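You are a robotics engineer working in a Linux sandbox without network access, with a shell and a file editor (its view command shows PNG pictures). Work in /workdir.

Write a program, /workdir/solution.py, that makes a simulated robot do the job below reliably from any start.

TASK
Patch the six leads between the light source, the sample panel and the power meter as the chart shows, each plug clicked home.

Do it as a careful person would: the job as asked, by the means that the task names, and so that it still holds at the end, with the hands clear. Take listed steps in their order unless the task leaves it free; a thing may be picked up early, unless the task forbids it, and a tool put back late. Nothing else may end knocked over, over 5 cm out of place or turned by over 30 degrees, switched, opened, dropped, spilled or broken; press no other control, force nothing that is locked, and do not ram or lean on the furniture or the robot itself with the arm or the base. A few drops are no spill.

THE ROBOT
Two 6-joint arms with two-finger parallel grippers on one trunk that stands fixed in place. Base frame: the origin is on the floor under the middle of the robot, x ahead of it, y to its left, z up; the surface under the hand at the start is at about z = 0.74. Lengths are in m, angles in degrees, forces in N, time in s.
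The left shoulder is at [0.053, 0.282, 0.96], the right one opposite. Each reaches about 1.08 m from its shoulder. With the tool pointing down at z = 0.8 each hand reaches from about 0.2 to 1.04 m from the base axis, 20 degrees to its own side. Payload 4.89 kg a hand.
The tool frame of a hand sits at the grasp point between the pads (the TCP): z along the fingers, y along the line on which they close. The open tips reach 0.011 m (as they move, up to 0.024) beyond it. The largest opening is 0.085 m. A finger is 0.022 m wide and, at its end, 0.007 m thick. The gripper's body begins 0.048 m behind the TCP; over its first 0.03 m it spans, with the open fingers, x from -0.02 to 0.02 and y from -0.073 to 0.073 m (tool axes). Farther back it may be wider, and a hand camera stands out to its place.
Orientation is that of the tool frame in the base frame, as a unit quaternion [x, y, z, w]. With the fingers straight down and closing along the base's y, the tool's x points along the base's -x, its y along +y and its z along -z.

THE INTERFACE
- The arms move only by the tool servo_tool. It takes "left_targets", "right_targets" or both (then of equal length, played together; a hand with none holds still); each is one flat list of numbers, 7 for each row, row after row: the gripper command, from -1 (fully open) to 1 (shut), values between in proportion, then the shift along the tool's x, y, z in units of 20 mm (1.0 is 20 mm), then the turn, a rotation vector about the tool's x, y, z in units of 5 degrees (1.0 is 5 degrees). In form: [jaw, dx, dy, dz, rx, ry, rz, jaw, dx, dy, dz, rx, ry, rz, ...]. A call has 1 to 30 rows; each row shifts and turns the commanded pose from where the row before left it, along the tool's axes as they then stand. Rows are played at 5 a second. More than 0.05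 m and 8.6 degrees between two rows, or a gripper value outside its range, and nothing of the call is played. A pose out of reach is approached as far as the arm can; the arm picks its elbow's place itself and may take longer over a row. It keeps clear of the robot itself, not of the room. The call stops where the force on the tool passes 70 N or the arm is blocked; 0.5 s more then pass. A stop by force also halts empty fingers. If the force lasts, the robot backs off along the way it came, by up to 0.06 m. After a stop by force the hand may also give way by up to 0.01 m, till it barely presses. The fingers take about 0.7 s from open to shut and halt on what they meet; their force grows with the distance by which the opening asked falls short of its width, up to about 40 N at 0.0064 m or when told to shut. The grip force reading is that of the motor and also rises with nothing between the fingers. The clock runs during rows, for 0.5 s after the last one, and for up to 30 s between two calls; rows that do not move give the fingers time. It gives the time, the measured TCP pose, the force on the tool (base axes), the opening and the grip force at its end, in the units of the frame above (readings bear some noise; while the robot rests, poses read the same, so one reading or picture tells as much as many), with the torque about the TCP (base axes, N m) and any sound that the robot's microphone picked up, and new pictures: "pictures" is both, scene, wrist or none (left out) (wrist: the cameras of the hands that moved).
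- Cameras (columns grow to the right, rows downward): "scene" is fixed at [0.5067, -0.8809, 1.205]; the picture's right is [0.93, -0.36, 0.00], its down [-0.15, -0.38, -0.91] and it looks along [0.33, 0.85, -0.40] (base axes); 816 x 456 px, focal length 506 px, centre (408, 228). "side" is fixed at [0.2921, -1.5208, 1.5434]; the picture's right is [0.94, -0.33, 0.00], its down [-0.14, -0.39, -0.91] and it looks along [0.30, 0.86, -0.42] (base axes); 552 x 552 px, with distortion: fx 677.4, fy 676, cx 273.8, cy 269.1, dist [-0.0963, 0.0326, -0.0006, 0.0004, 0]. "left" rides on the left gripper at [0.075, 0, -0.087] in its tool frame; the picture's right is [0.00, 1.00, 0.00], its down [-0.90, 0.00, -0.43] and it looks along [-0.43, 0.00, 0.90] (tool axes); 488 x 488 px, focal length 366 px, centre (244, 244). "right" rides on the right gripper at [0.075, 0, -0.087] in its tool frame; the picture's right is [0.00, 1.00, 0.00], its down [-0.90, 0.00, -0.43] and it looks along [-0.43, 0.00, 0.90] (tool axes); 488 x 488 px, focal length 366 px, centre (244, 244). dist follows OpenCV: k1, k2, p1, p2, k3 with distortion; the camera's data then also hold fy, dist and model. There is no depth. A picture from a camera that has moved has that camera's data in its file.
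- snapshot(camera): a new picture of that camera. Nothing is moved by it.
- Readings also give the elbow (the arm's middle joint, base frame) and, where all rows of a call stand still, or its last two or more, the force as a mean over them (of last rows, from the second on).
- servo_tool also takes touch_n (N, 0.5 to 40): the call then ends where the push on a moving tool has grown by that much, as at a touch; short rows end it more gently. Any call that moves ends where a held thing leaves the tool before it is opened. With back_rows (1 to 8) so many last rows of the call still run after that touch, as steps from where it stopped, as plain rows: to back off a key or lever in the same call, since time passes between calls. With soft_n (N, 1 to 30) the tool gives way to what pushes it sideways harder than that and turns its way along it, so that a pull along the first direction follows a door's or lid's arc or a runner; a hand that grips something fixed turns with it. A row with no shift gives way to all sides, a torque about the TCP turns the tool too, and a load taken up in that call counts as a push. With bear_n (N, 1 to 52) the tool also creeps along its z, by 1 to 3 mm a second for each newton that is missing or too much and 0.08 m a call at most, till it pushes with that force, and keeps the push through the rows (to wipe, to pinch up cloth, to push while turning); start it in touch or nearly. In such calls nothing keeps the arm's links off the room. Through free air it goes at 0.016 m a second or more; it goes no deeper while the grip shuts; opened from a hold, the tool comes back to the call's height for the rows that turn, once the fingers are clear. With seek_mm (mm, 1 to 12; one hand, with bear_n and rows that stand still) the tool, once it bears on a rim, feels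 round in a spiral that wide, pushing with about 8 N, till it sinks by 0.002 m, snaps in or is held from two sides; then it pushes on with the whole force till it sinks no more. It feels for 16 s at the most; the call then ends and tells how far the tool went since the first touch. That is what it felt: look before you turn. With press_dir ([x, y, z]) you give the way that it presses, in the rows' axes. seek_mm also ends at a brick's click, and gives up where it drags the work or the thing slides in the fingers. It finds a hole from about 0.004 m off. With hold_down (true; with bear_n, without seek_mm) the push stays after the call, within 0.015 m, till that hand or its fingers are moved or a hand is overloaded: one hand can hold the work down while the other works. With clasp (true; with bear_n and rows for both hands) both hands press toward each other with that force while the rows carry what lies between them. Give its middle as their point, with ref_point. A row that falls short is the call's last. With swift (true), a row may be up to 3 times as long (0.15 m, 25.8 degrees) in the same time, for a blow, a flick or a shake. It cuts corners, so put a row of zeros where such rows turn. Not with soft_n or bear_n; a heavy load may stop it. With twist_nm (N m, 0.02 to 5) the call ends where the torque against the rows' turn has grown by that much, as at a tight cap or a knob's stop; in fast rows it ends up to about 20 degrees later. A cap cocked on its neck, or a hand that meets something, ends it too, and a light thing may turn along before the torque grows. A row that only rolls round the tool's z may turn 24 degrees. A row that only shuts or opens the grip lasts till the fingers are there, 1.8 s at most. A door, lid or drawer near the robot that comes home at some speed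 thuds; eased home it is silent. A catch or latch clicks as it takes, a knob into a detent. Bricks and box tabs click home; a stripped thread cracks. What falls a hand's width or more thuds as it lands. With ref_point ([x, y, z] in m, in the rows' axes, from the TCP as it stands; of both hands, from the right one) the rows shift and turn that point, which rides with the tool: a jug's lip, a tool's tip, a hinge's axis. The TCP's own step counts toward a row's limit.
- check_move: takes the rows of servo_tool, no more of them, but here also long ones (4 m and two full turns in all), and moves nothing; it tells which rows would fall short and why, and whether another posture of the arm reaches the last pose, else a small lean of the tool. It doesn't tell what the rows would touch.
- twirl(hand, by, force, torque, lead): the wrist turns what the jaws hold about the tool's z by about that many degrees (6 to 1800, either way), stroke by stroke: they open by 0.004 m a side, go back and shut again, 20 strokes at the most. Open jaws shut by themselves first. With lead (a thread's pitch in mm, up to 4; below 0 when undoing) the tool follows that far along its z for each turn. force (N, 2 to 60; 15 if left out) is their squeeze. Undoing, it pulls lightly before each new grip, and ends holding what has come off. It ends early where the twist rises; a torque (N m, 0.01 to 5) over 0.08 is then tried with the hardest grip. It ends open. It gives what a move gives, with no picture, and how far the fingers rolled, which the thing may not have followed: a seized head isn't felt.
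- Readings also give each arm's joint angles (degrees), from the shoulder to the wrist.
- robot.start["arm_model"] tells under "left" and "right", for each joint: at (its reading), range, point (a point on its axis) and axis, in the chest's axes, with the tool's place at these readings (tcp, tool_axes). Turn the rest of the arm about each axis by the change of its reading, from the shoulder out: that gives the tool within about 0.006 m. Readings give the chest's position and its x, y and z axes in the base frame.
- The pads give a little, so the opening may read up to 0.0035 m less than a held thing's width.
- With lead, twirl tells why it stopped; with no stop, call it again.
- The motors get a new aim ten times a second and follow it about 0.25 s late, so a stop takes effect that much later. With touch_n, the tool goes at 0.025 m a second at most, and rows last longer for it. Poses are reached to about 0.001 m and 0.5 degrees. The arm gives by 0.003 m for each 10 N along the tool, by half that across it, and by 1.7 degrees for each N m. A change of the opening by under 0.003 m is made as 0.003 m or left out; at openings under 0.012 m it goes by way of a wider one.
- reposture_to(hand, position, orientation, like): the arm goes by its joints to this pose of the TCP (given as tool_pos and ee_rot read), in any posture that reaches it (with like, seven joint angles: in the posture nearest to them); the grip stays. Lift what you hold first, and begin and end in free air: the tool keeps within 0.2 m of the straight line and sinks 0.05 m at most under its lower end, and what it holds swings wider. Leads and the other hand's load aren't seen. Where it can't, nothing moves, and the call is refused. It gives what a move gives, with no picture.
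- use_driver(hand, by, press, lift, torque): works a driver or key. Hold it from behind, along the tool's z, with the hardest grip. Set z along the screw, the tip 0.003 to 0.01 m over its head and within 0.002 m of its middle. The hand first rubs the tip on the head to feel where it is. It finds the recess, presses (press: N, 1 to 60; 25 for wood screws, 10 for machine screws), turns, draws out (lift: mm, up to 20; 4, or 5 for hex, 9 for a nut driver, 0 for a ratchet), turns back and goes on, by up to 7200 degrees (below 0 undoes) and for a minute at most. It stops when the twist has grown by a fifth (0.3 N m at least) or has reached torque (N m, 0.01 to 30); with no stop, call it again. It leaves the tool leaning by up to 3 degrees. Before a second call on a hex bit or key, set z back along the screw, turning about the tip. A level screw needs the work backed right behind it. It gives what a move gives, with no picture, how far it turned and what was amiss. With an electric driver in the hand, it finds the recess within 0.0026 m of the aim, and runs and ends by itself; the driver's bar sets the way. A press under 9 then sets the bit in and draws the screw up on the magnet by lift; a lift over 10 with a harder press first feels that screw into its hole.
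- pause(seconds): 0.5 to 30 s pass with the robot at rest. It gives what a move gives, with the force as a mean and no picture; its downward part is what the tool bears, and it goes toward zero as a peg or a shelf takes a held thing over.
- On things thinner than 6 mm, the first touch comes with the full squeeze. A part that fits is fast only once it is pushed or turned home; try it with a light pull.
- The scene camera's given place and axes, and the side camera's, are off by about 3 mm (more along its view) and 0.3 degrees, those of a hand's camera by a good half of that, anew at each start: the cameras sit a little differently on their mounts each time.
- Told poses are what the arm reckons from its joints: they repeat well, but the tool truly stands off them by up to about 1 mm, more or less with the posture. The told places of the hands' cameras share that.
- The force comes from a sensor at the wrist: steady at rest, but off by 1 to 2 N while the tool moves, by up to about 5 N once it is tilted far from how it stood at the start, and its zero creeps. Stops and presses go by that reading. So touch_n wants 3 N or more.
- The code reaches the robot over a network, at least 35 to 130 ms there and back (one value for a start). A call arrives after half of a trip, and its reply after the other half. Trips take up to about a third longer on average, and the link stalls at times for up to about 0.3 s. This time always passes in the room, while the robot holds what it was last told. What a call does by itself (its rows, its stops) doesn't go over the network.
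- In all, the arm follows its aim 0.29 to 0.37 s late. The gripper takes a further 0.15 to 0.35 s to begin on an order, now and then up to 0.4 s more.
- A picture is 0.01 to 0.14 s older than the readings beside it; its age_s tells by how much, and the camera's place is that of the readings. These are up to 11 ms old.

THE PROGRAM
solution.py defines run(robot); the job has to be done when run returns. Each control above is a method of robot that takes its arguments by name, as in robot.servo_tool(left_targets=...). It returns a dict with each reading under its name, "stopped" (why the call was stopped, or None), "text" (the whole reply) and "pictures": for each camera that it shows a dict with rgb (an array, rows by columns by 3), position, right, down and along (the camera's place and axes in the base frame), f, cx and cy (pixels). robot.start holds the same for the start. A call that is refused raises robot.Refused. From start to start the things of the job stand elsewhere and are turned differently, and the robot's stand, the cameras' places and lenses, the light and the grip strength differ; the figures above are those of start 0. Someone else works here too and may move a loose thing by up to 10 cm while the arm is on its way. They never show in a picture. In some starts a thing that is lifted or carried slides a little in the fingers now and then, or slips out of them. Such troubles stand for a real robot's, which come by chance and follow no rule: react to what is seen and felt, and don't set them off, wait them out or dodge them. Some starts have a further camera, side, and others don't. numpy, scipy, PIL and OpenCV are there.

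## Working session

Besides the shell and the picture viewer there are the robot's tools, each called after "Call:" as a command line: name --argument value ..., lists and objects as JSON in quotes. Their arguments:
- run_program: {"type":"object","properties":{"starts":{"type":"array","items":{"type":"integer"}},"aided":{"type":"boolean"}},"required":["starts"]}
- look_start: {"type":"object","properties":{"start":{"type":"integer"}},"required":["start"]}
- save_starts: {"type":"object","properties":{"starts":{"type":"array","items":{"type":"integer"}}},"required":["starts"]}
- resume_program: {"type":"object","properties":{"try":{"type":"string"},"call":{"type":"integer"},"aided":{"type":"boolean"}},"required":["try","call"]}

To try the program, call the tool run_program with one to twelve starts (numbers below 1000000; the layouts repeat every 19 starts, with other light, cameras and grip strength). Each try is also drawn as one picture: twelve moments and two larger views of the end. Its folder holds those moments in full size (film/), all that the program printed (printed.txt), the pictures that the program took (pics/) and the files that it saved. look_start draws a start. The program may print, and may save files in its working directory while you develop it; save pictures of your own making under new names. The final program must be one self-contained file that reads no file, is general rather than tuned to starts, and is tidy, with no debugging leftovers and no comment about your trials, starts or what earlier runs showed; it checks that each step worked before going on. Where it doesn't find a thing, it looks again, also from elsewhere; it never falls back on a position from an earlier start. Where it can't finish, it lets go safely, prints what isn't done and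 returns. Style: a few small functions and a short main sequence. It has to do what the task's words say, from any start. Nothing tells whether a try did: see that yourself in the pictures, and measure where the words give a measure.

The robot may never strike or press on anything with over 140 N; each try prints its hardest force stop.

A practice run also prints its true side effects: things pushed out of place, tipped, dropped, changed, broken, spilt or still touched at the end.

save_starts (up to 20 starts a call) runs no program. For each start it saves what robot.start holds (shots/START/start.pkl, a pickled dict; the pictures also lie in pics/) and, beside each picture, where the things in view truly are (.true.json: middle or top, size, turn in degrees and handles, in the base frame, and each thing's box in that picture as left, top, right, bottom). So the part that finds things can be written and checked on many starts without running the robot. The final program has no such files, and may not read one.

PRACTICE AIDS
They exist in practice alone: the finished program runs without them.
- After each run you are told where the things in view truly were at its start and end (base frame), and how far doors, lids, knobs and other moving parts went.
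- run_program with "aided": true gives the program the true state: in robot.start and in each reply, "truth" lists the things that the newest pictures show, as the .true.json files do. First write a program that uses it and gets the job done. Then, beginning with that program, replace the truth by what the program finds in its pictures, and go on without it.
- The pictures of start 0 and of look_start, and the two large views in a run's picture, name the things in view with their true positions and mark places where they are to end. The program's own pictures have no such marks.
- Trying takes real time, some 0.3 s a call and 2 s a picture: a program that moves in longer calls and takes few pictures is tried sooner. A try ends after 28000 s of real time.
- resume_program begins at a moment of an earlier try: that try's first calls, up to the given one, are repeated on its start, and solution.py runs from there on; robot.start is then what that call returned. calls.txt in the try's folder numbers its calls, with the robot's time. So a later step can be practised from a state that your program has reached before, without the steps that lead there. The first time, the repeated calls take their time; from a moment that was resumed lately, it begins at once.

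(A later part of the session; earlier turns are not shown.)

Call:
run_program --starts '[1,3,4,6,7,9,13,17]' --aided true

```text
start 1: the program ran to its end; ended at 18 s after 8 calls; force stops 0; side effects: none; picture: runs/009_start1/film.png
truly, at the start (base frame, m): yellow test lead middle [0.677, 0.296, 0.742]; yellow test plug middle [0.627, 0.096, 0.745], turned 172.0 degrees; yellow test plug middle [0.672, 0.165, 0.745], turned 173.0 degrees; orange test lead middle [0.705, -0.241, 0.744]; orange test plug middle [0.781, -0.069, 0.745], turned -28.0 degrees; orange test plug middle [0.779, -0.141, 0.745], turned -28.0 degrees; purple test lead middle [0.796, 0.255, 0.742]; purple test plug middle [0.782, 0.058, 0.745], turned 180.0 degrees; purple test plug middle [0.814, 0.123, 0.745], turned 180.0 degrees; green test lead middle [0.729, -0.324, 0.742]; green test plug middle [0.672, -0.133, 0.745], turned 12.0 degrees; green test plug middle [0.717, -0.19, 0.745], turned 12.0 degrees; red test lead middle [0.69, 0.232, 0.743]; red test plug middle [0.702, 0.039, 0.745], turned -171.0 degrees; red test plug middle [0.726, 0.095, 0.745], turned -172.0 degrees; blue test lead middle [0.69, -0.427, 0.742]
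truly, at the end (base frame, m): yellow test lead middle [0.677, 0.296, 0.742]; yellow test plug middle [0.627, 0.096, 0.745], turned 172.0 degrees; yellow test plug middle [0.672, 0.165, 0.745], turned 173.0 degrees; orange test lead middle [0.705, -0.241, 0.744]; orange test plug middle [0.781, -0.069, 0.745], turned -28.0 degrees; orange test plug middle [0.779, -0.141, 0.745], turned -28.0 degrees; purple test lead middle [0.796, 0.255, 0.742]; purple test plug middle [0.782, 0.058, 0.745], turned 180.0 degrees; purple test plug middle [0.814, 0.123, 0.745], turned 180.0 degrees; green test lead middle [0.729, -0.324, 0.742]; green test plug middle [0.672, -0.133, 0.745], turned 12.0 degrees; green test plug middle [0.717, -0.19, 0.745], turned 12.0 degrees; red test lead middle [0.69, 0.232, 0.743]; red test plug middle [0.702, 0.039, 0.745], turned -171.0 degrees; red test plug middle [0.726, 0.095, 0.745], turned -172.0 degrees; blue test lead middle [0.69, -0.427, 0.742]
  #1 t=2.4 r n=8 p=[ 0.5799 -0.4604  1.03  ] a=[0.  0.1 0.3] f=[-0.7  1.   0.3] g=85.1   
  #2 t=4.7 l n=8 p=[0.7594 0.1308 0.9302] a=[ 0.2 34.6 -0.2] f=[-0.1  0.9 -0.2] g=85.1  PIC 
  #3 t=6.5 l n=5 p=[ 0.7393 -0.0001  0.9994] a=[-0.  65.3  0.2] f=[ 0.6  1.1 -1. ] g=85.1  PIC 
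  #4 t=9.1 l n=9 p=[ 0.6994 -0.0501  1.0701] a=[ 0.1  0.2 -0.1] f=[ 0.1  0.1 -0.2] g=85.1  PIC 
fingers [293.1 292.7] 109.2 368.0 [1.6214 2.0312 2.0157]
  #5 t=12.4 l n=12 p=[0.582  0.4606 1.0305] a=[ 0.  -0.1 -0.1] f=[-0.1 -0.1 -0.1] g=85.1   
  #6 t=14.5 r n=7 p=[ 0.7597 -0.2698  0.9287] a=[ 0.  34.9 -0.4] f=[-1.3  0.7 -1.6] g=85.1  PIC 
  #7 t=16.3 r n=5 p=[ 0.7597 -0.0805  0.9298] a=[ 0.  34.9 -0.4] f=[-1.5  0.1 -1.9] g=85.1  PIC 
  #8 t=17.9 r n=4 p=[ 0.7908 -0.1498  0.8491] a=[-0.1 30.1  0.3] f=[-1.3  1.2 -0.9] g=85.1  PIC 
fingers [300.3 295.7] 121.7 367.9 [-0.4621 -0.4567 -4.1323]

start 3: the program ran to its end; ended at 17 s after 8 calls; force stops 0; side effects: none; picture: runs/009_start3/film.png
truly, at the start (base frame, m): yellow test lead middle [0.565, 0.093, 0.662]; yellow test plug middle [0.627, -0.044, 0.745], turned -159.0 degrees; yellow test plug middle [0.627, 0.031, 0.746], turned -137.0 degrees; orange test lead middle [0.763, -0.52, 0.742]; orange test plug middle [0.794, -0.325, 0.745], turned -13.0 degrees; orange test plug middle [0.81, -0.396, 0.745], turned -13.0 degrees; purple test lead middle [0.769, 0.085, 0.742]; purple test plug middle [0.772, -0.112, 0.745], turned -165.0 degrees; purple test plug middle [0.786, -0.041, 0.745], turned -165.0 degrees; green test lead middle [0.699, -0.424, 0.742]; green test plug middle [0.712, -0.225, 0.745], turned -19.0 degrees; green test plug middle [0.721, -0.297, 0.745], turned -19.0 degrees; red test lead middle [0.724, 0.116, 0.742]; red test plug middle [0.703, -0.082, 0.745], turned 178.0 degrees; red test plug middle [0.737, -0.019, 0.745], turned 178.0 degrees; blue test lead middle [0.607, -0.465, 0.741]
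truly, at the end (base frame, m): yellow test lead middle [0.565, 0.093, 0.662]; yellow test plug middle [0.627, -0.044, 0.745], turned -159.0 degrees; yellow test plug middle [0.627, 0.031, 0.746], turned -137.0 degrees; orange test lead middle [0.763, -0.52, 0.742]; orange test plug middle [0.794, -0.325, 0.745], turned -13.0 degrees; orange test plug middle [0.81, -0.396, 0.745], turned -13.0 degrees; purple test lead middle [0.769, 0.085, 0.742]; purple test plug middle [0.772, -0.112, 0.745], turned -165.0 degrees; purple test plug middle [0.786, -0.041, 0.745], turned -165.0 degrees; green test lead middle [0.699, -0.424, 0.742]; green test plug middle [0.712, -0.225, 0.745], turned -19.0 degrees; green test plug middle [0.721, -0.297, 0.745], turned -19.0 degrees; red test lead middle [0.724, 0.116, 0.742]; red test plug middle [0.703, -0.082, 0.745], turned 178.0 degrees; red test plug middle [0.737, -0.019, 0.745], turned 178.0 degrees; blue test lead middle [0.607, -0.465, 0.741]
  #1 t=1.6 r n=4 p=[ 0.5801 -0.4599  1.0305] a=[-0.  -0.   0.2] f=[0.5 0.5 0. ] g=85.2   
  #2 t=3.5 l n=6 p=[0.7597 0.1301 0.9298] a=[-0.  34.8  0. ] f=[-0.7 -1.   2.3] g=85.2  PIC 
  #3 t=5.3 l n=5 p=[0.7395 0.0002 1.0004] a=[-0.1 65.1 -0.2] f=[ 0.7 -3.3  3.1] g=85.2  PIC 
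  #4 t=7.9 l n=9 p=[ 0.7004 -0.0501  1.0699] a=[0.1 0.1 0.1] f=[0.8 0.2 1. ] g=85.2  PIC 
fingers [297.8 293.1] 117.7 371.9 [-0.4396  0.9291 -0.1823]
  #5 t=11.2 l n=12 p=[0.5796 0.4603 1.0305] a=[ 0.1  0.2 -0.1] f=[0.9 0.6 0.4] g=85.2   
  #6 t=13.4 r n=7 p=[ 0.7602 -0.2692  0.9284] a=[-0.  35.  -0.1] f=[-2.   1.1 -1.1] g=85.2  PIC 
  #7 t=15.2 r n=5 p=[ 0.7598 -0.0805  0.9301] a=[-0.  35.  -0.1] f=[-0.7  1.5 -1.2] g=85.2  PIC 
  #8 t=16.8 r n=4 p=[ 0.79   -0.1502  0.8494] a=[-0.  30.1 -0.1] f=[-0.9  1.7 -0.7] g=85.2  PIC 
fingers [301.3 308.2] 114.2 365.1 [ 1.3112 -2.2599 -1.7809]

start 4: the program ran to its end; ended at 17 s after 8 calls; force stops 0; side effects: none; picture: runs/009_start4/film.png
truly, at the start (base frame, m): yellow test lead middle [0.688, 0.266, 0.742]; yellow test plug middle [0.67, 0.065, 0.745], turned 179.0 degrees; yellow test plug middle [0.703, 0.129, 0.745], turned 179.0 degrees; orange test lead middle [0.834, -0.287, 0.745]; orange test plug middle [0.85, -0.094, 0.745], turned -7.0 degrees; orange test plug middle [0.874, -0.162, 0.745], turned -7.0 degrees; purple test lead middle [0.84, 0.154, 0.742]; purple test plug middle [0.793, -0.028, 0.745], turned 155.0 degrees; purple test plug middle [0.85, 0.017, 0.745], turned 155.0 degrees; green test lead middle [0.86, -0.446, 0.742]; green test plug middle [0.83, -0.249, 0.745], turned 5.0 degrees; green test plug middle [0.867, -0.311, 0.745], turned 5.0 degrees; red test lead middle [0.746, 0.258, 0.742]; red test plug middle [0.744, 0.059, 0.745], turned -177.0 degrees; red test plug middle [0.772, 0.126, 0.745], turned -177.0 degrees; blue test lead middle [0.628, -0.36, 0.702]
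truly, at the end (base frame, m): yellow test lead middle [0.688, 0.266, 0.742]; yellow test plug middle [0.67, 0.065, 0.745], turned 179.0 degrees; yellow test plug middle [0.703, 0.129, 0.745], turned 179.0 degrees; orange test lead middle [0.834, -0.287, 0.745]; orange test plug middle [0.85, -0.094, 0.745], turned -7.0 degrees; orange test plug middle [0.874, -0.162, 0.745], turned -7.0 degrees; purple test lead middle [0.84, 0.154, 0.742]; purple test plug middle [0.793, -0.028, 0.745], turned 155.0 degrees; purple test plug middle [0.85, 0.017, 0.745], turned 155.0 degrees; green test lead middle [0.86, -0.446, 0.742]; green test plug middle [0.83, -0.249, 0.745], turned 5.0 degrees; green test plug middle [0.867, -0.311, 0.745], turned 5.0 degrees; red test lead middle [0.746, 0.258, 0.742]; red test plug middle [0.744, 0.059, 0.745], turned -177.0 degrees; red test plug middle [0.772, 0.126, 0.745], turned -177.0 degrees; blue test lead middle [0.628, -0.36, 0.702]
  #1 t=2.1 r n=7 p=[ 0.5807 -0.4603  1.0301] a=[0.3 0.  0.1] f=[0.3 0.2 0. ] g=85.0   
  #2 t=3.9 l n=6 p=[0.7596 0.1297 0.93  ] a=[ 0.1 34.8 -0.1] f=[-0.5  0.4  1.6] g=85.0  PIC 
  #3 t=5.6 l n=5 p=[0.7402 0.0005 0.9993] a=[ 0.  65.1 -0.2] f=[-0.9  0.2  3.4] g=85.0  PIC 
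  #4 t=8.1 l n=9 p=[ 0.6999 -0.0506  1.07  ] a=[-0.1  0.1  0.6] f=[ 0.4  0.2 -0.2] g=85.0  PIC 
fingers [292.5 292.5] 119.8 367.2 [-0.0061  1.4169 -3.5015]
  #5 t=12.1 l n=12 p=[0.5801 0.4595 1.0277] a=[-0.1  0.  -0.3] f=[ 0.3  0.2 -0.3] g=85.0   
  #6 t=14.2 r n=7 p=[ 0.7609 -0.2701  0.9298] a=[-0.2 34.8 -0.2] f=[ 0.   0.5 -0.8] g=85.0  PIC 
  #7 t=15.9 r n=5 p=[ 0.7599 -0.0804  0.9306] a=[-0.1 35.4 -0.1] f=[-0.1  0.3 -1.6] g=85.0  PIC 
  #8 t=17.4 r n=4 p=[ 0.7899 -0.15    0.8494] a=[ 0.1 29.8  0.1] f=[-0.3  0.7 -1.1] g=85.0  PIC 
fingers [299.4 301.9] 116.5 371.3 [-0.1322 -0.6456  0.1553]

start 6: the program ran to its end; ended at 18 s after 8 calls; force stops 0; side effects: none; picture: runs/009_start6/film.png
truly, at the start (base frame, m): yellow test lead middle [0.687, 0.117, 0.742]; yellow test plug middle [0.664, -0.083, 0.745], turned 178.0 degrees; yellow test plug middle [0.699, -0.019, 0.745], turned 178.0 degrees; orange test lead middle [0.801, -0.39, 0.742]; orange test plug middle [0.782, -0.193, 0.745], turned 1.0 degrees; orange test plug middle [0.816, -0.258, 0.745], turned 1.0 degrees; purple test lead middle [0.827, 0.127, 0.742]; purple test plug middle [0.817, -0.07, 0.745], turned -179.0 degrees; purple test plug middle [0.848, -0.004, 0.745], turned -179.0 degrees; green test lead middle [0.737, -0.417, 0.742]; green test plug middle [0.7, -0.221, 0.745], turned -5.0 degrees; green test plug middle [0.726, -0.289, 0.745], turned -5.0 degrees; red test lead middle [0.799, 0.016, 0.744]; red test plug middle [0.826, -0.167, 0.745], turned 173.0 degrees; red test plug middle [0.866, -0.106, 0.745], turned 173.0 degrees; blue test lead middle [0.683, -0.544, 0.742]
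truly, at the end (base frame, m): yellow test lead middle [0.687, 0.117, 0.742]; yellow test plug middle [0.664, -0.083, 0.745], turned 178.0 degrees; yellow test plug middle [0.699, -0.019, 0.745], turned 178.0 degrees; orange test lead middle [0.801, -0.39, 0.742]; orange test plug middle [0.782, -0.193, 0.745], turned 1.0 degrees; orange test plug middle [0.816, -0.258, 0.745], turned 1.0 degrees; purple test lead middle [0.827, 0.127, 0.742]; purple test plug middle [0.817, -0.07, 0.745], turned -179.0 degrees; purple test plug middle [0.848, -0.004, 0.745], turned -179.0 degrees; green test lead middle [0.737, -0.417, 0.742]; green test plug middle [0.7, -0.221, 0.745], turned -5.0 degrees; green test plug middle [0.726, -0.289, 0.745], turned -5.0 degrees; red test lead middle [0.799, 0.016, 0.744]; red test plug middle [0.826, -0.167, 0.745], turned 173.0 degrees; red test plug middle [0.866, -0.106, 0.745], turned 173.0 degrees; blue test lead middle [0.683, -0.544, 0.742]
  #1 t=2.0 r n=7 p=[ 0.5798 -0.4601  1.03  ] a=[-0.1 -0.   0.3] f=[-0.3  0.2  0.9] g=85.3   
  #2 t=4.1 l n=7 p=[0.7599 0.1303 0.93  ] a=[ 0.3 35.  -0.2] f=[-0.1  0.3  0.2] g=85.3  PIC 
  #3 t=5.8 l n=5 p=[0.7393 0.0003 1.0003] a=[-0.  65.1  0.2] f=[-1.4  0.6  1.6] g=85.3  PIC 
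  #4 t=8.3 l n=9 p=[ 0.7002 -0.0498  1.0697] a=[-0.  -0.   0.1] f=[0.1 0.5 0. ] g=85.3  PIC 
fingers [295.2 307.5] 114.2 358.9 [ 2.4195 -1.6725 -4.9427]
  #5 t=12.2 l n=12 p=[0.5823 0.4586 1.0289] a=[-0.  -0.   0.2] f=[0.1 0.3 0. ] g=85.3   
  #6 t=14.4 r n=7 p=[ 0.7596 -0.2696  0.9292] a=[ 0.  34.9 -0.4] f=[-0.5  0.4 -1. ] g=85.3  PIC 
  #7 t=16.3 r n=5 p=[ 0.7595 -0.0802  0.9292] a=[ 0.3 35.  -0.2] f=[-0.9  0.1 -1. ] g=85.3  PIC 
  #8 t=17.8 r n=4 p=[ 0.7897 -0.151   0.8503] a=[-0.1 30.1  0. ] f=[-0.8  0.9 -0.6] g=85.3  PIC 
fingers [296.  298.5] 121.5 371.5 [-1.0186  0.0667 -2.2063]

start 7: the program ran to its end; ended at 18 s after 8 calls; force stops 0; side effects: none; picture: runs/009_start7/film.png
truly, at the start (base frame, m): yellow test lead middle [0.641, 0.339, 0.742]; yellow test plug middle [0.627, 0.138, 0.745], turned 180.0 degrees; yellow test plug middle [0.659, 0.203, 0.745], turned 180.0 degrees; orange test lead middle [0.809, -0.27, 0.742]; orange test plug middle [0.784, -0.074, 0.745], turned 3.0 degrees; orange test plug middle [0.82, -0.137, 0.745], turned 3.0 degrees; purple test lead middle [0.802, 0.227, 0.742]; purple test plug middle [0.76, 0.04, 0.745], turned 164.0 degrees; purple test plug middle [0.809, 0.094, 0.745], turned 164.0 degrees; green test lead middle [0.726, -0.233, 0.742]; green test plug middle [0.682, -0.038, 0.745], turned 9.0 degrees; green test plug middle [0.724, -0.098, 0.745], turned 9.0 degrees; red test lead middle [0.738, 0.305, 0.742]; red test plug middle [0.709, 0.108, 0.745], turned 176.0 degrees; red test plug middle [0.746, 0.171, 0.745], turned 176.0 degrees; blue test lead middle [0.598, -0.347, 0.738]
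truly, at the end (base frame, m): yellow test lead middle [0.641, 0.339, 0.742]; yellow test plug middle [0.627, 0.138, 0.745], turned 180.0 degrees; yellow test plug middle [0.659, 0.203, 0.745], turned 180.0 degrees; orange test lead middle [0.809, -0.27, 0.742]; orange test plug middle [0.784, -0.074, 0.745], turned 3.0 degrees; orange test plug middle [0.82, -0.137, 0.745], turned 3.0 degrees; purple test lead middle [0.802, 0.227, 0.742]; purple test plug middle [0.76, 0.04, 0.745], turned 164.0 degrees; purple test plug middle [0.809, 0.094, 0.745], turned 164.0 degrees; green test lead middle [0.726, -0.233, 0.742]; green test plug middle [0.682, -0.038, 0.745], turned 9.0 degrees; green test plug middle [0.724, -0.098, 0.745], turned 9.0 degrees; red test lead middle [0.738, 0.305, 0.742]; red test plug middle [0.709, 0.108, 0.745], turned 176.0 degrees; red test plug middle [0.746, 0.171, 0.745], turned 176.0 degrees; blue test lead middle [0.598, -0.347, 0.738]
  #1 t=2.3 r n=8 p=[ 0.5796 -0.4604  1.0308] a=[ 0.1 -0.1  0.2] f=[-0.2  0.7  0.2] g=85.3   
  #2 t=4.7 l n=8 p=[0.7595 0.1297 0.9296] a=[ 0.2 34.7 -0.1] f=[0.  0.7 1.2] g=85.3  PIC 
  #3 t=6.4 l n=5 p=[0.7394 0.0006 1.0003] a=[-0.4 65.2  0.1] f=[-0.3  1.4  1.1] g=85.3  PIC 
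  #4 t=8.9 l n=9 p=[ 0.7003 -0.0502  1.0701] a=[ 0.3  0.1 -0.3] f=[-0.1  0.3  0.6] g=85.3  PIC 
fingers [304.6 304.5] 118.1 369.2 [-0.0463 -2.1609 -1.6686]
  #5 t=12.1 l n=12 p=[0.5811 0.4605 1.0327] a=[0.2 0.  0.2] f=[-0.2 -0.3  0.2] g=85.3   
  #6 t=14.2 r n=7 p=[ 0.761  -0.2706  0.9286] a=[-0.4 35.  -0.4] f=[ 0.1 -1.8 -1.5] g=85.3  PIC 
  #7 t=16.0 r n=5 p=[ 0.7592 -0.0801  0.9305] a=[-0.  35.2  0. ] f=[ 0.1 -2.2 -1.5] g=85.3  PIC 
  #8 t=17.5 r n=4 p=[ 0.7899 -0.1497  0.8497] a=[ 0.  29.9  0.1] f=[ 0.4 -1.1 -0.8] g=85.3  PIC 
fingers [292.7 292.7] 120.4 369.6 [-0.5061  1.4727 -2.5881]

start 9: the program ran to its end; ended at 18 s after 8 calls; force stops 0; side effects: none; picture: runs/009_start9/film.png
truly, at the start (base frame, m): yellow test lead middle [0.591, -0.072, 0.689]; yellow test plug middle [0.621, -0.19, 0.745], turned 172.0 degrees; yellow test plug middle [0.661, -0.13, 0.745], turned 172.0 degrees; orange test lead middle [0.703, -0.528, 0.743]; orange test plug middle [0.777, -0.346, 0.745], turned -27.0 degrees; orange test plug middle [0.776, -0.415, 0.745], turned -27.0 degrees; purple test lead middle [0.684, 0.11, 0.743]; purple test plug middle [0.792, -0.055, 0.745], turned -144.0 degrees; purple test plug middle [0.78, 0.016, 0.745], turned -147.0 degrees; green test lead middle [0.771, -0.379, 0.742]; green test plug middle [0.773, -0.183, 0.745], turned -3.0 degrees; green test plug middle [0.801, -0.25, 0.745], turned -3.0 degrees; red test lead middle [0.716, 0.144, 0.742]; red test plug middle [0.669, -0.051, 0.745], turned 171.0 degrees; red test plug middle [0.711, 0.01, 0.745], turned 175.0 degrees; blue test lead middle [0.656, -0.56, 0.743]
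truly, at the end (base frame, m): yellow test lead middle [0.591, -0.072, 0.689]; yellow test plug middle [0.621, -0.19, 0.745], turned 172.0 degrees; yellow test plug middle [0.661, -0.13, 0.745], turned 172.0 degrees; orange test lead middle [0.703, -0.528, 0.743]; orange test plug middle [0.777, -0.346, 0.745], turned -27.0 degrees; orange test plug middle [0.776, -0.415, 0.745], turned -27.0 degrees; purple test lead middle [0.684, 0.11, 0.743]; purple test plug middle [0.792, -0.055, 0.745], turned -144.0 degrees; purple test plug middle [0.78, 0.016, 0.745], turned -147.0 degrees; green test lead middle [0.771, -0.379, 0.742]; green test plug middle [0.773, -0.183, 0.745], turned -3.0 degrees; green test plug middle [0.801, -0.25, 0.745], turned -3.0 degrees; red test lead middle [0.716, 0.144, 0.742]; red test plug middle [0.669, -0.051, 0.745], turned 171.0 degrees; red test plug middle [0.711, 0.01, 0.745], turned 175.0 degrees; blue test lead middle [0.656, -0.56, 0.743]
  #1 t=1.9 r n=6 p=[ 0.5799 -0.4601  1.0302] a=[-0.  -0.1  0.2] f=[ 0.8  0.3 -0.1] g=85.3   
  #2 t=4.0 l n=7 p=[0.7597 0.1302 0.93  ] a=[-0.1 34.8  0.1] f=[ 0.9 -1.2 -1.2] g=85.3  PIC 
  #3 t=5.7 l n=5 p=[0.7395 0.0008 1.001 ] a=[ 0.2 64.9 -0.3] f=[ 2.  -1.8 -2.6] g=85.3  PIC 
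  #4 t=8.2 l n=9 p=[ 0.6998 -0.0503  1.0698] a=[-0.2  0.3  0. ] f=[ 0.1 -0.1 -0.1] g=85.3  PIC 
fingers [294.5 292.1] 116.4 362.6 [ 1.3795  1.0689 -4.1179]
  #5 t=12.2 l n=12 p=[0.5798 0.4596 1.0309] a=[-0.2 -0.1  0.2] f=[-0.2  0.1 -0.6] g=85.3   
  #6 t=14.3 r n=7 p=[ 0.7599 -0.2691  0.9292] a=[ 0.1 34.9 -0. ] f=[-0.2 -0.7 -1.7] g=85.3  PIC 
  #7 t=16.1 r n=5 p=[ 0.7598 -0.0804  0.9295] a=[ 0.  35.3 -0.3] f=[ 0.5 -0.9 -1.1] g=85.3  PIC 
  #8 t=17.6 r n=4 p=[ 0.7902 -0.1504  0.8504] a=[ 0.  29.9  0.1] f=[ 0.2 -0.3 -0.7] g=85.3  PIC 
fingers [296.7 296.6] 109.2 367.7 [1.6556 0.8605 1.9024]

start 13: the program ran to its end; ended at 17 s after 8 calls; force stops 0; side effects: none; picture: runs/009_start13/film.png
truly, at the start (base frame, m): yellow test lead middle [0.662, 0.134, 0.742]; yellow test plug middle [0.679, -0.067, 0.745], turned -171.0 degrees; yellow test plug middle [0.701, 0.002, 0.745], turned -171.0 degrees; orange test lead middle [0.777, -0.368, 0.742]; orange test plug middle [0.854, -0.188, 0.745], turned -27.0 degrees; orange test plug middle [0.854, -0.258, 0.745], turned -27.0 degrees; purple test lead middle [0.804, 0.166, 0.743]; purple test plug middle [0.86, -0.024, 0.745], turned -159.0 degrees; purple test plug middle [0.866, 0.051, 0.745], turned -163.0 degrees; green test lead middle [0.763, -0.353, 0.743]; green test plug middle [0.72, -0.155, 0.745], turned 9.0 degrees; green test plug middle [0.758, -0.226, 0.745], turned -6.0 degrees; red test lead middle [0.788, 0.226, 0.742]; red test plug middle [0.759, 0.026, 0.745], turned -179.0 degrees; red test plug middle [0.795, 0.096, 0.745], turned 178.0 degrees; blue test lead middle [0.682, -0.403, 0.742]
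truly, at the end (base frame, m): yellow test lead middle [0.662, 0.134, 0.742]; yellow test plug middle [0.679, -0.067, 0.745], turned -171.0 degrees; yellow test plug middle [0.701, 0.002, 0.745], turned -171.0 degrees; orange test lead middle [0.777, -0.368, 0.742]; orange test plug middle [0.854, -0.188, 0.745], turned -27.0 degrees; orange test plug middle [0.854, -0.258, 0.745], turned -27.0 degrees; purple test lead middle [0.804, 0.166, 0.743]; purple test plug middle [0.86, -0.024, 0.745], turned -159.0 degrees; purple test plug middle [0.866, 0.051, 0.745], turned -163.0 degrees; green test lead middle [0.763, -0.353, 0.743]; green test plug middle [0.72, -0.155, 0.745], turned 9.0 degrees; green test plug middle [0.758, -0.226, 0.745], turned -6.0 degrees; red test lead middle [0.788, 0.226, 0.742]; red test plug middle [0.759, 0.026, 0.745], turned -179.0 degrees; red test plug middle [0.795, 0.096, 0.745], turned 178.0 degrees; blue test lead middle [0.682, -0.403, 0.742]
  #1 t=2.1 r n=7 p=[ 0.5797 -0.461   1.0299] a=[-0.  -0.   0.2] f=[-0.7  0.1  0.2] g=85.3   
  #2 t=4.0 l n=6 p=[0.7603 0.1304 0.9301] a=[ 0.1 34.9 -0.1] f=[-0.9  0.3 -0.9] g=85.3  PIC 
  #3 t=5.8 l n=5 p=[ 0.7396 -0.0007  0.9994] a=[ 0.  64.9  0.3] f=[ 0.4 -1.4 -3.8] g=85.3  PIC 
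  #4 t=8.4 l n=9 p=[ 0.7001 -0.0495  1.0704] a=[ 0.1  0.5 -0. ] f=[-1.4  0.   0.3] g=85.3  PIC 
fingers [296.  302.6] 118.1 364.0 [ 0.862  -0.8961 -4.2894]
  #5 t=11.7 l n=12 p=[0.5807 0.4602 1.0294] a=[ 0.1 -0.1 -0.1] f=[-0.3 -0.3 -0.3] g=85.3   
  #6 t=13.8 r n=7 p=[ 0.7592 -0.2692  0.9292] a=[-0.1 34.9 -0.2] f=[-1.7 -0.2 -0.2] g=85.3  PIC 
  #7 t=15.6 r n=5 p=[ 0.7606 -0.08    0.9296] a=[ 0.1 35.2 -0. ] f=[-1.2  0.  -0.1] g=85.3  PIC 
  #8 t=17.2 r n=4 p=[ 0.7897 -0.1502  0.8498] a=[ 0.1 29.9  0.2] f=[-1.2  0.6 -0.8] g=85.3  PIC 
fingers [304.3 300.9] 118.1 363.2 [ 0.9868 -2.0296 -4.6651]

start 17: the program ran to its end; ended at 16 s after 8 calls; force stops 0; side effects: none; picture: runs/009_start17/film.png
truly, at the start (base frame, m): yellow test lead middle [0.679, 0.129, 0.742]; yellow test plug middle [0.679, -0.072, 0.745], turned -176.0 degrees; yellow test plug middle [0.707, -0.005, 0.745], turned -176.0 degrees; orange test lead middle [0.847, -0.418, 0.742]; orange test plug middle [0.839, -0.229, 0.745], turned 12.0 degrees; orange test plug middle [0.884, -0.286, 0.745], turned 12.0 degrees; purple test lead middle [0.762, 0.036, 0.745]; purple test plug middle [0.845, -0.137, 0.745], turned -150.0 degrees; purple test plug middle [0.84, -0.064, 0.745], turned -150.0 degrees; green test lead middle [0.717, -0.524, 0.742]; green test plug middle [0.775, -0.333, 0.745], turned -21.0 degrees; green test plug middle [0.781, -0.405, 0.745], turned -21.0 degrees; red test lead middle [0.802, 0.088, 0.742]; red test plug middle [0.736, -0.1, 0.745], turned 165.0 degrees; red test plug middle [0.784, -0.046, 0.745], turned 165.0 degrees; blue test lead middle [0.684, -0.459, 0.743]
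truly, at the end (base frame, m): yellow test lead middle [0.679, 0.129, 0.742]; yellow test plug middle [0.679, -0.072, 0.745], turned -176.0 degrees; yellow test plug middle [0.707, -0.005, 0.745], turned -176.0 degrees; orange test lead middle [0.847, -0.418, 0.742]; orange test plug middle [0.839, -0.229, 0.745], turned 12.0 degrees; orange test plug middle [0.884, -0.286, 0.745], turned 12.0 degrees; purple test lead middle [0.762, 0.036, 0.745]; purple test plug middle [0.845, -0.137, 0.745], turned -150.0 degrees; purple test plug middle [0.84, -0.064, 0.745], turned -150.0 degrees; green test lead middle [0.717, -0.524, 0.742]; green test plug middle [0.775, -0.333, 0.745], turned -21.0 degrees; green test plug middle [0.781, -0.405, 0.745], turned -21.0 degrees; red test lead middle [0.802, 0.088, 0.742]; red test plug middle [0.736, -0.1, 0.745], turned 165.0 degrees; red test plug middle [0.784, -0.046, 0.745], turned 165.0 degrees; blue test lead middle [0.684, -0.459, 0.743]
  #1 t=1.7 r n=5 p=[ 0.5799 -0.4606  1.0299] a=[-0.  -0.   0.2] f=[-0.2  0.2  0.2] g=85.3   
  #2 t=3.6 l n=6 p=[0.7593 0.1306 0.9304] a=[-0.  34.9  0. ] f=[ 0.  -0.2 -1. ] g=85.3  PIC 
  #3 t=5.3 l n=5 p=[ 0.7403 -0.0001  1.0003] a=[-0.1 65.1 -0.1] f=[-0.4 -0.8 -4. ] g=85.3  PIC 
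  #4 t=7.8 l n=9 p=[ 0.6996 -0.0498  1.0701] a=[0.1 0.1 0.2] f=[-0.3  0.2  0.3] g=85.3  PIC 
fingers [295.5 301.3] 116.5 364.2 [ 1.0897 -0.4545 -3.3403]
  #5 t=11.0 l n=12 p=[0.5803 0.4598 1.0285] a=[ 0.1  0.1 -0.5] f=[-0.1 -0.3 -0.4] g=85.3   
  #6 t=13.2 r n=7 p=[ 0.7605 -0.2693  0.9285] a=[-0.2 34.8 -0.2] f=[ 0.5 -1.5  0.2] g=85.3  PIC 
  #7 t=14.9 r n=5 p=[ 0.759  -0.0806  0.9304] a=[ 0.1 35.3 -0.3] f=[ 0.8 -2.2  0.1] g=85.3  PIC 
  #8 t=16.5 r n=4 p=[ 0.7899 -0.1509  0.8495] a=[ 0.3 29.8  0.1] f=[ 0.  -1.1  0.5] g=85.3  PIC 
fingers [295.5 296.4] 124.7 372.0 [-1.6563  0.2759 -3.5736]
```

```bash
cd /workdir; ls -ld --time-style=full-iso runs/*; grep -h fingers runs/0{09,1*}_*/printed.txt
```

```text
drwxr-xr-x 4 agent agent 4096 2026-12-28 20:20:36.993632530 +0000 runs/002_start0
drwxr-xr-x 4 agent agent 4096 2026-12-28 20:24:00.005641093 +0000 runs/003_start0
drwxr-xr-x 4 agent agent 4096 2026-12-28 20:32:48.857663399 +0000 runs/004_start0
drwxr-xr-x 4 agent agent 4096 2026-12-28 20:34:36.849667954 +0000 runs/005_start0
drwxr-xr-x 4 agent agent 4096 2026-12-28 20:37:14.213674591 +0000 runs/006_start0
drwxr-xr-x 4 agent agent 4096 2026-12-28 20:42:18.221687414 +0000 runs/007_start0
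drwxr-xr-x 4 agent agent 4096 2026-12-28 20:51:11.385709902 +0000 runs/008_start0
drwxr-xr-x 4 agent agent 4096 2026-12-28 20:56:59.993724605 +0000 runs/009_start1
drwxr-xr-x 4 agent agent 4096 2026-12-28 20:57:21.681725520 +0000 runs/009_start13
drwxr-xr-x 4 agent agent 4096 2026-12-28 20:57:21.217725500 +0000 runs/009_start17
drwxr-xr-x 4 agent agent 4096 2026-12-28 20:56:58.677724550 +0000 runs/009_start3
drwxr-xr-x 4 agent agent 4096 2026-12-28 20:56:58.253724532 +0000 runs/009_start4
drwxr-xr-x 4 agent agent 4096 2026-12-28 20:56:58.301724534 +0000 runs/009_start6
drwxr-xr-x 4 agent agent 4096 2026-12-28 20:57:25.481725680 +0000 runs/009_start7
drwxr-xr-x 4 agent agent 4096 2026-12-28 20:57:25.753725692 +0000 runs/009_start9
fingers [293.1 292.7] 109.2 368.0 [1.6214 2.0312 2.0157]
fingers [300.3 295.7] 121.7 367.9 [-0.4621 -0.4567 -4.1323]
fingers [296.  302.6] 118.1 364.0 [ 0.862  -0.8961 -4.2894]
fingers [304.3 300.9] 118.1 363.2 [ 0.9868 -2.0296 -4.6651]
fingers [295.5 301.3] 116.5 364.2 [ 1.0897 -0.4545 -3.3403]
fingers [295.5 296.4] 124.7 372.0 [-1.6563  0.2759 -3.5736]
fingers [297.8 293.1] 117.7 371.9 [-0.4396  0.9291 -0.1823]
fingers [301.3 308.2] 114.2 365.1 [ 1.3112 -2.2599 -1.7809]
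fingers [292.5 292.5] 119.8 367.2 [-0.0061  1.4169 -3.5015]
fingers [299.4 301.9] 116.5 371.3 [-0.1322 -0.6456  0.1553]
fingers [295.2 307.5] 114.2 358.9 [ 2.4195 -1.6725 -4.9427]
fingers [296.  298.5] 121.5 371.5 [-1.0186  0.0667 -2.2063]
fingers [304.6 304.5] 118.1 369.2 [-0.0463 -2.1609 -1.6686]
fingers [292.7 292.7] 120.4 369.6 [-0.5061  1.4727 -2.5881]
fingers [294.5 292.1] 116.4 362.6 [ 1.3795  1.0689 -4.1179]
fingers [296.7 296.6] 109.2 367.7 [1.6556 0.8605 1.9024]grep: runs/01*_*/printed.txt: No such file or directory
```

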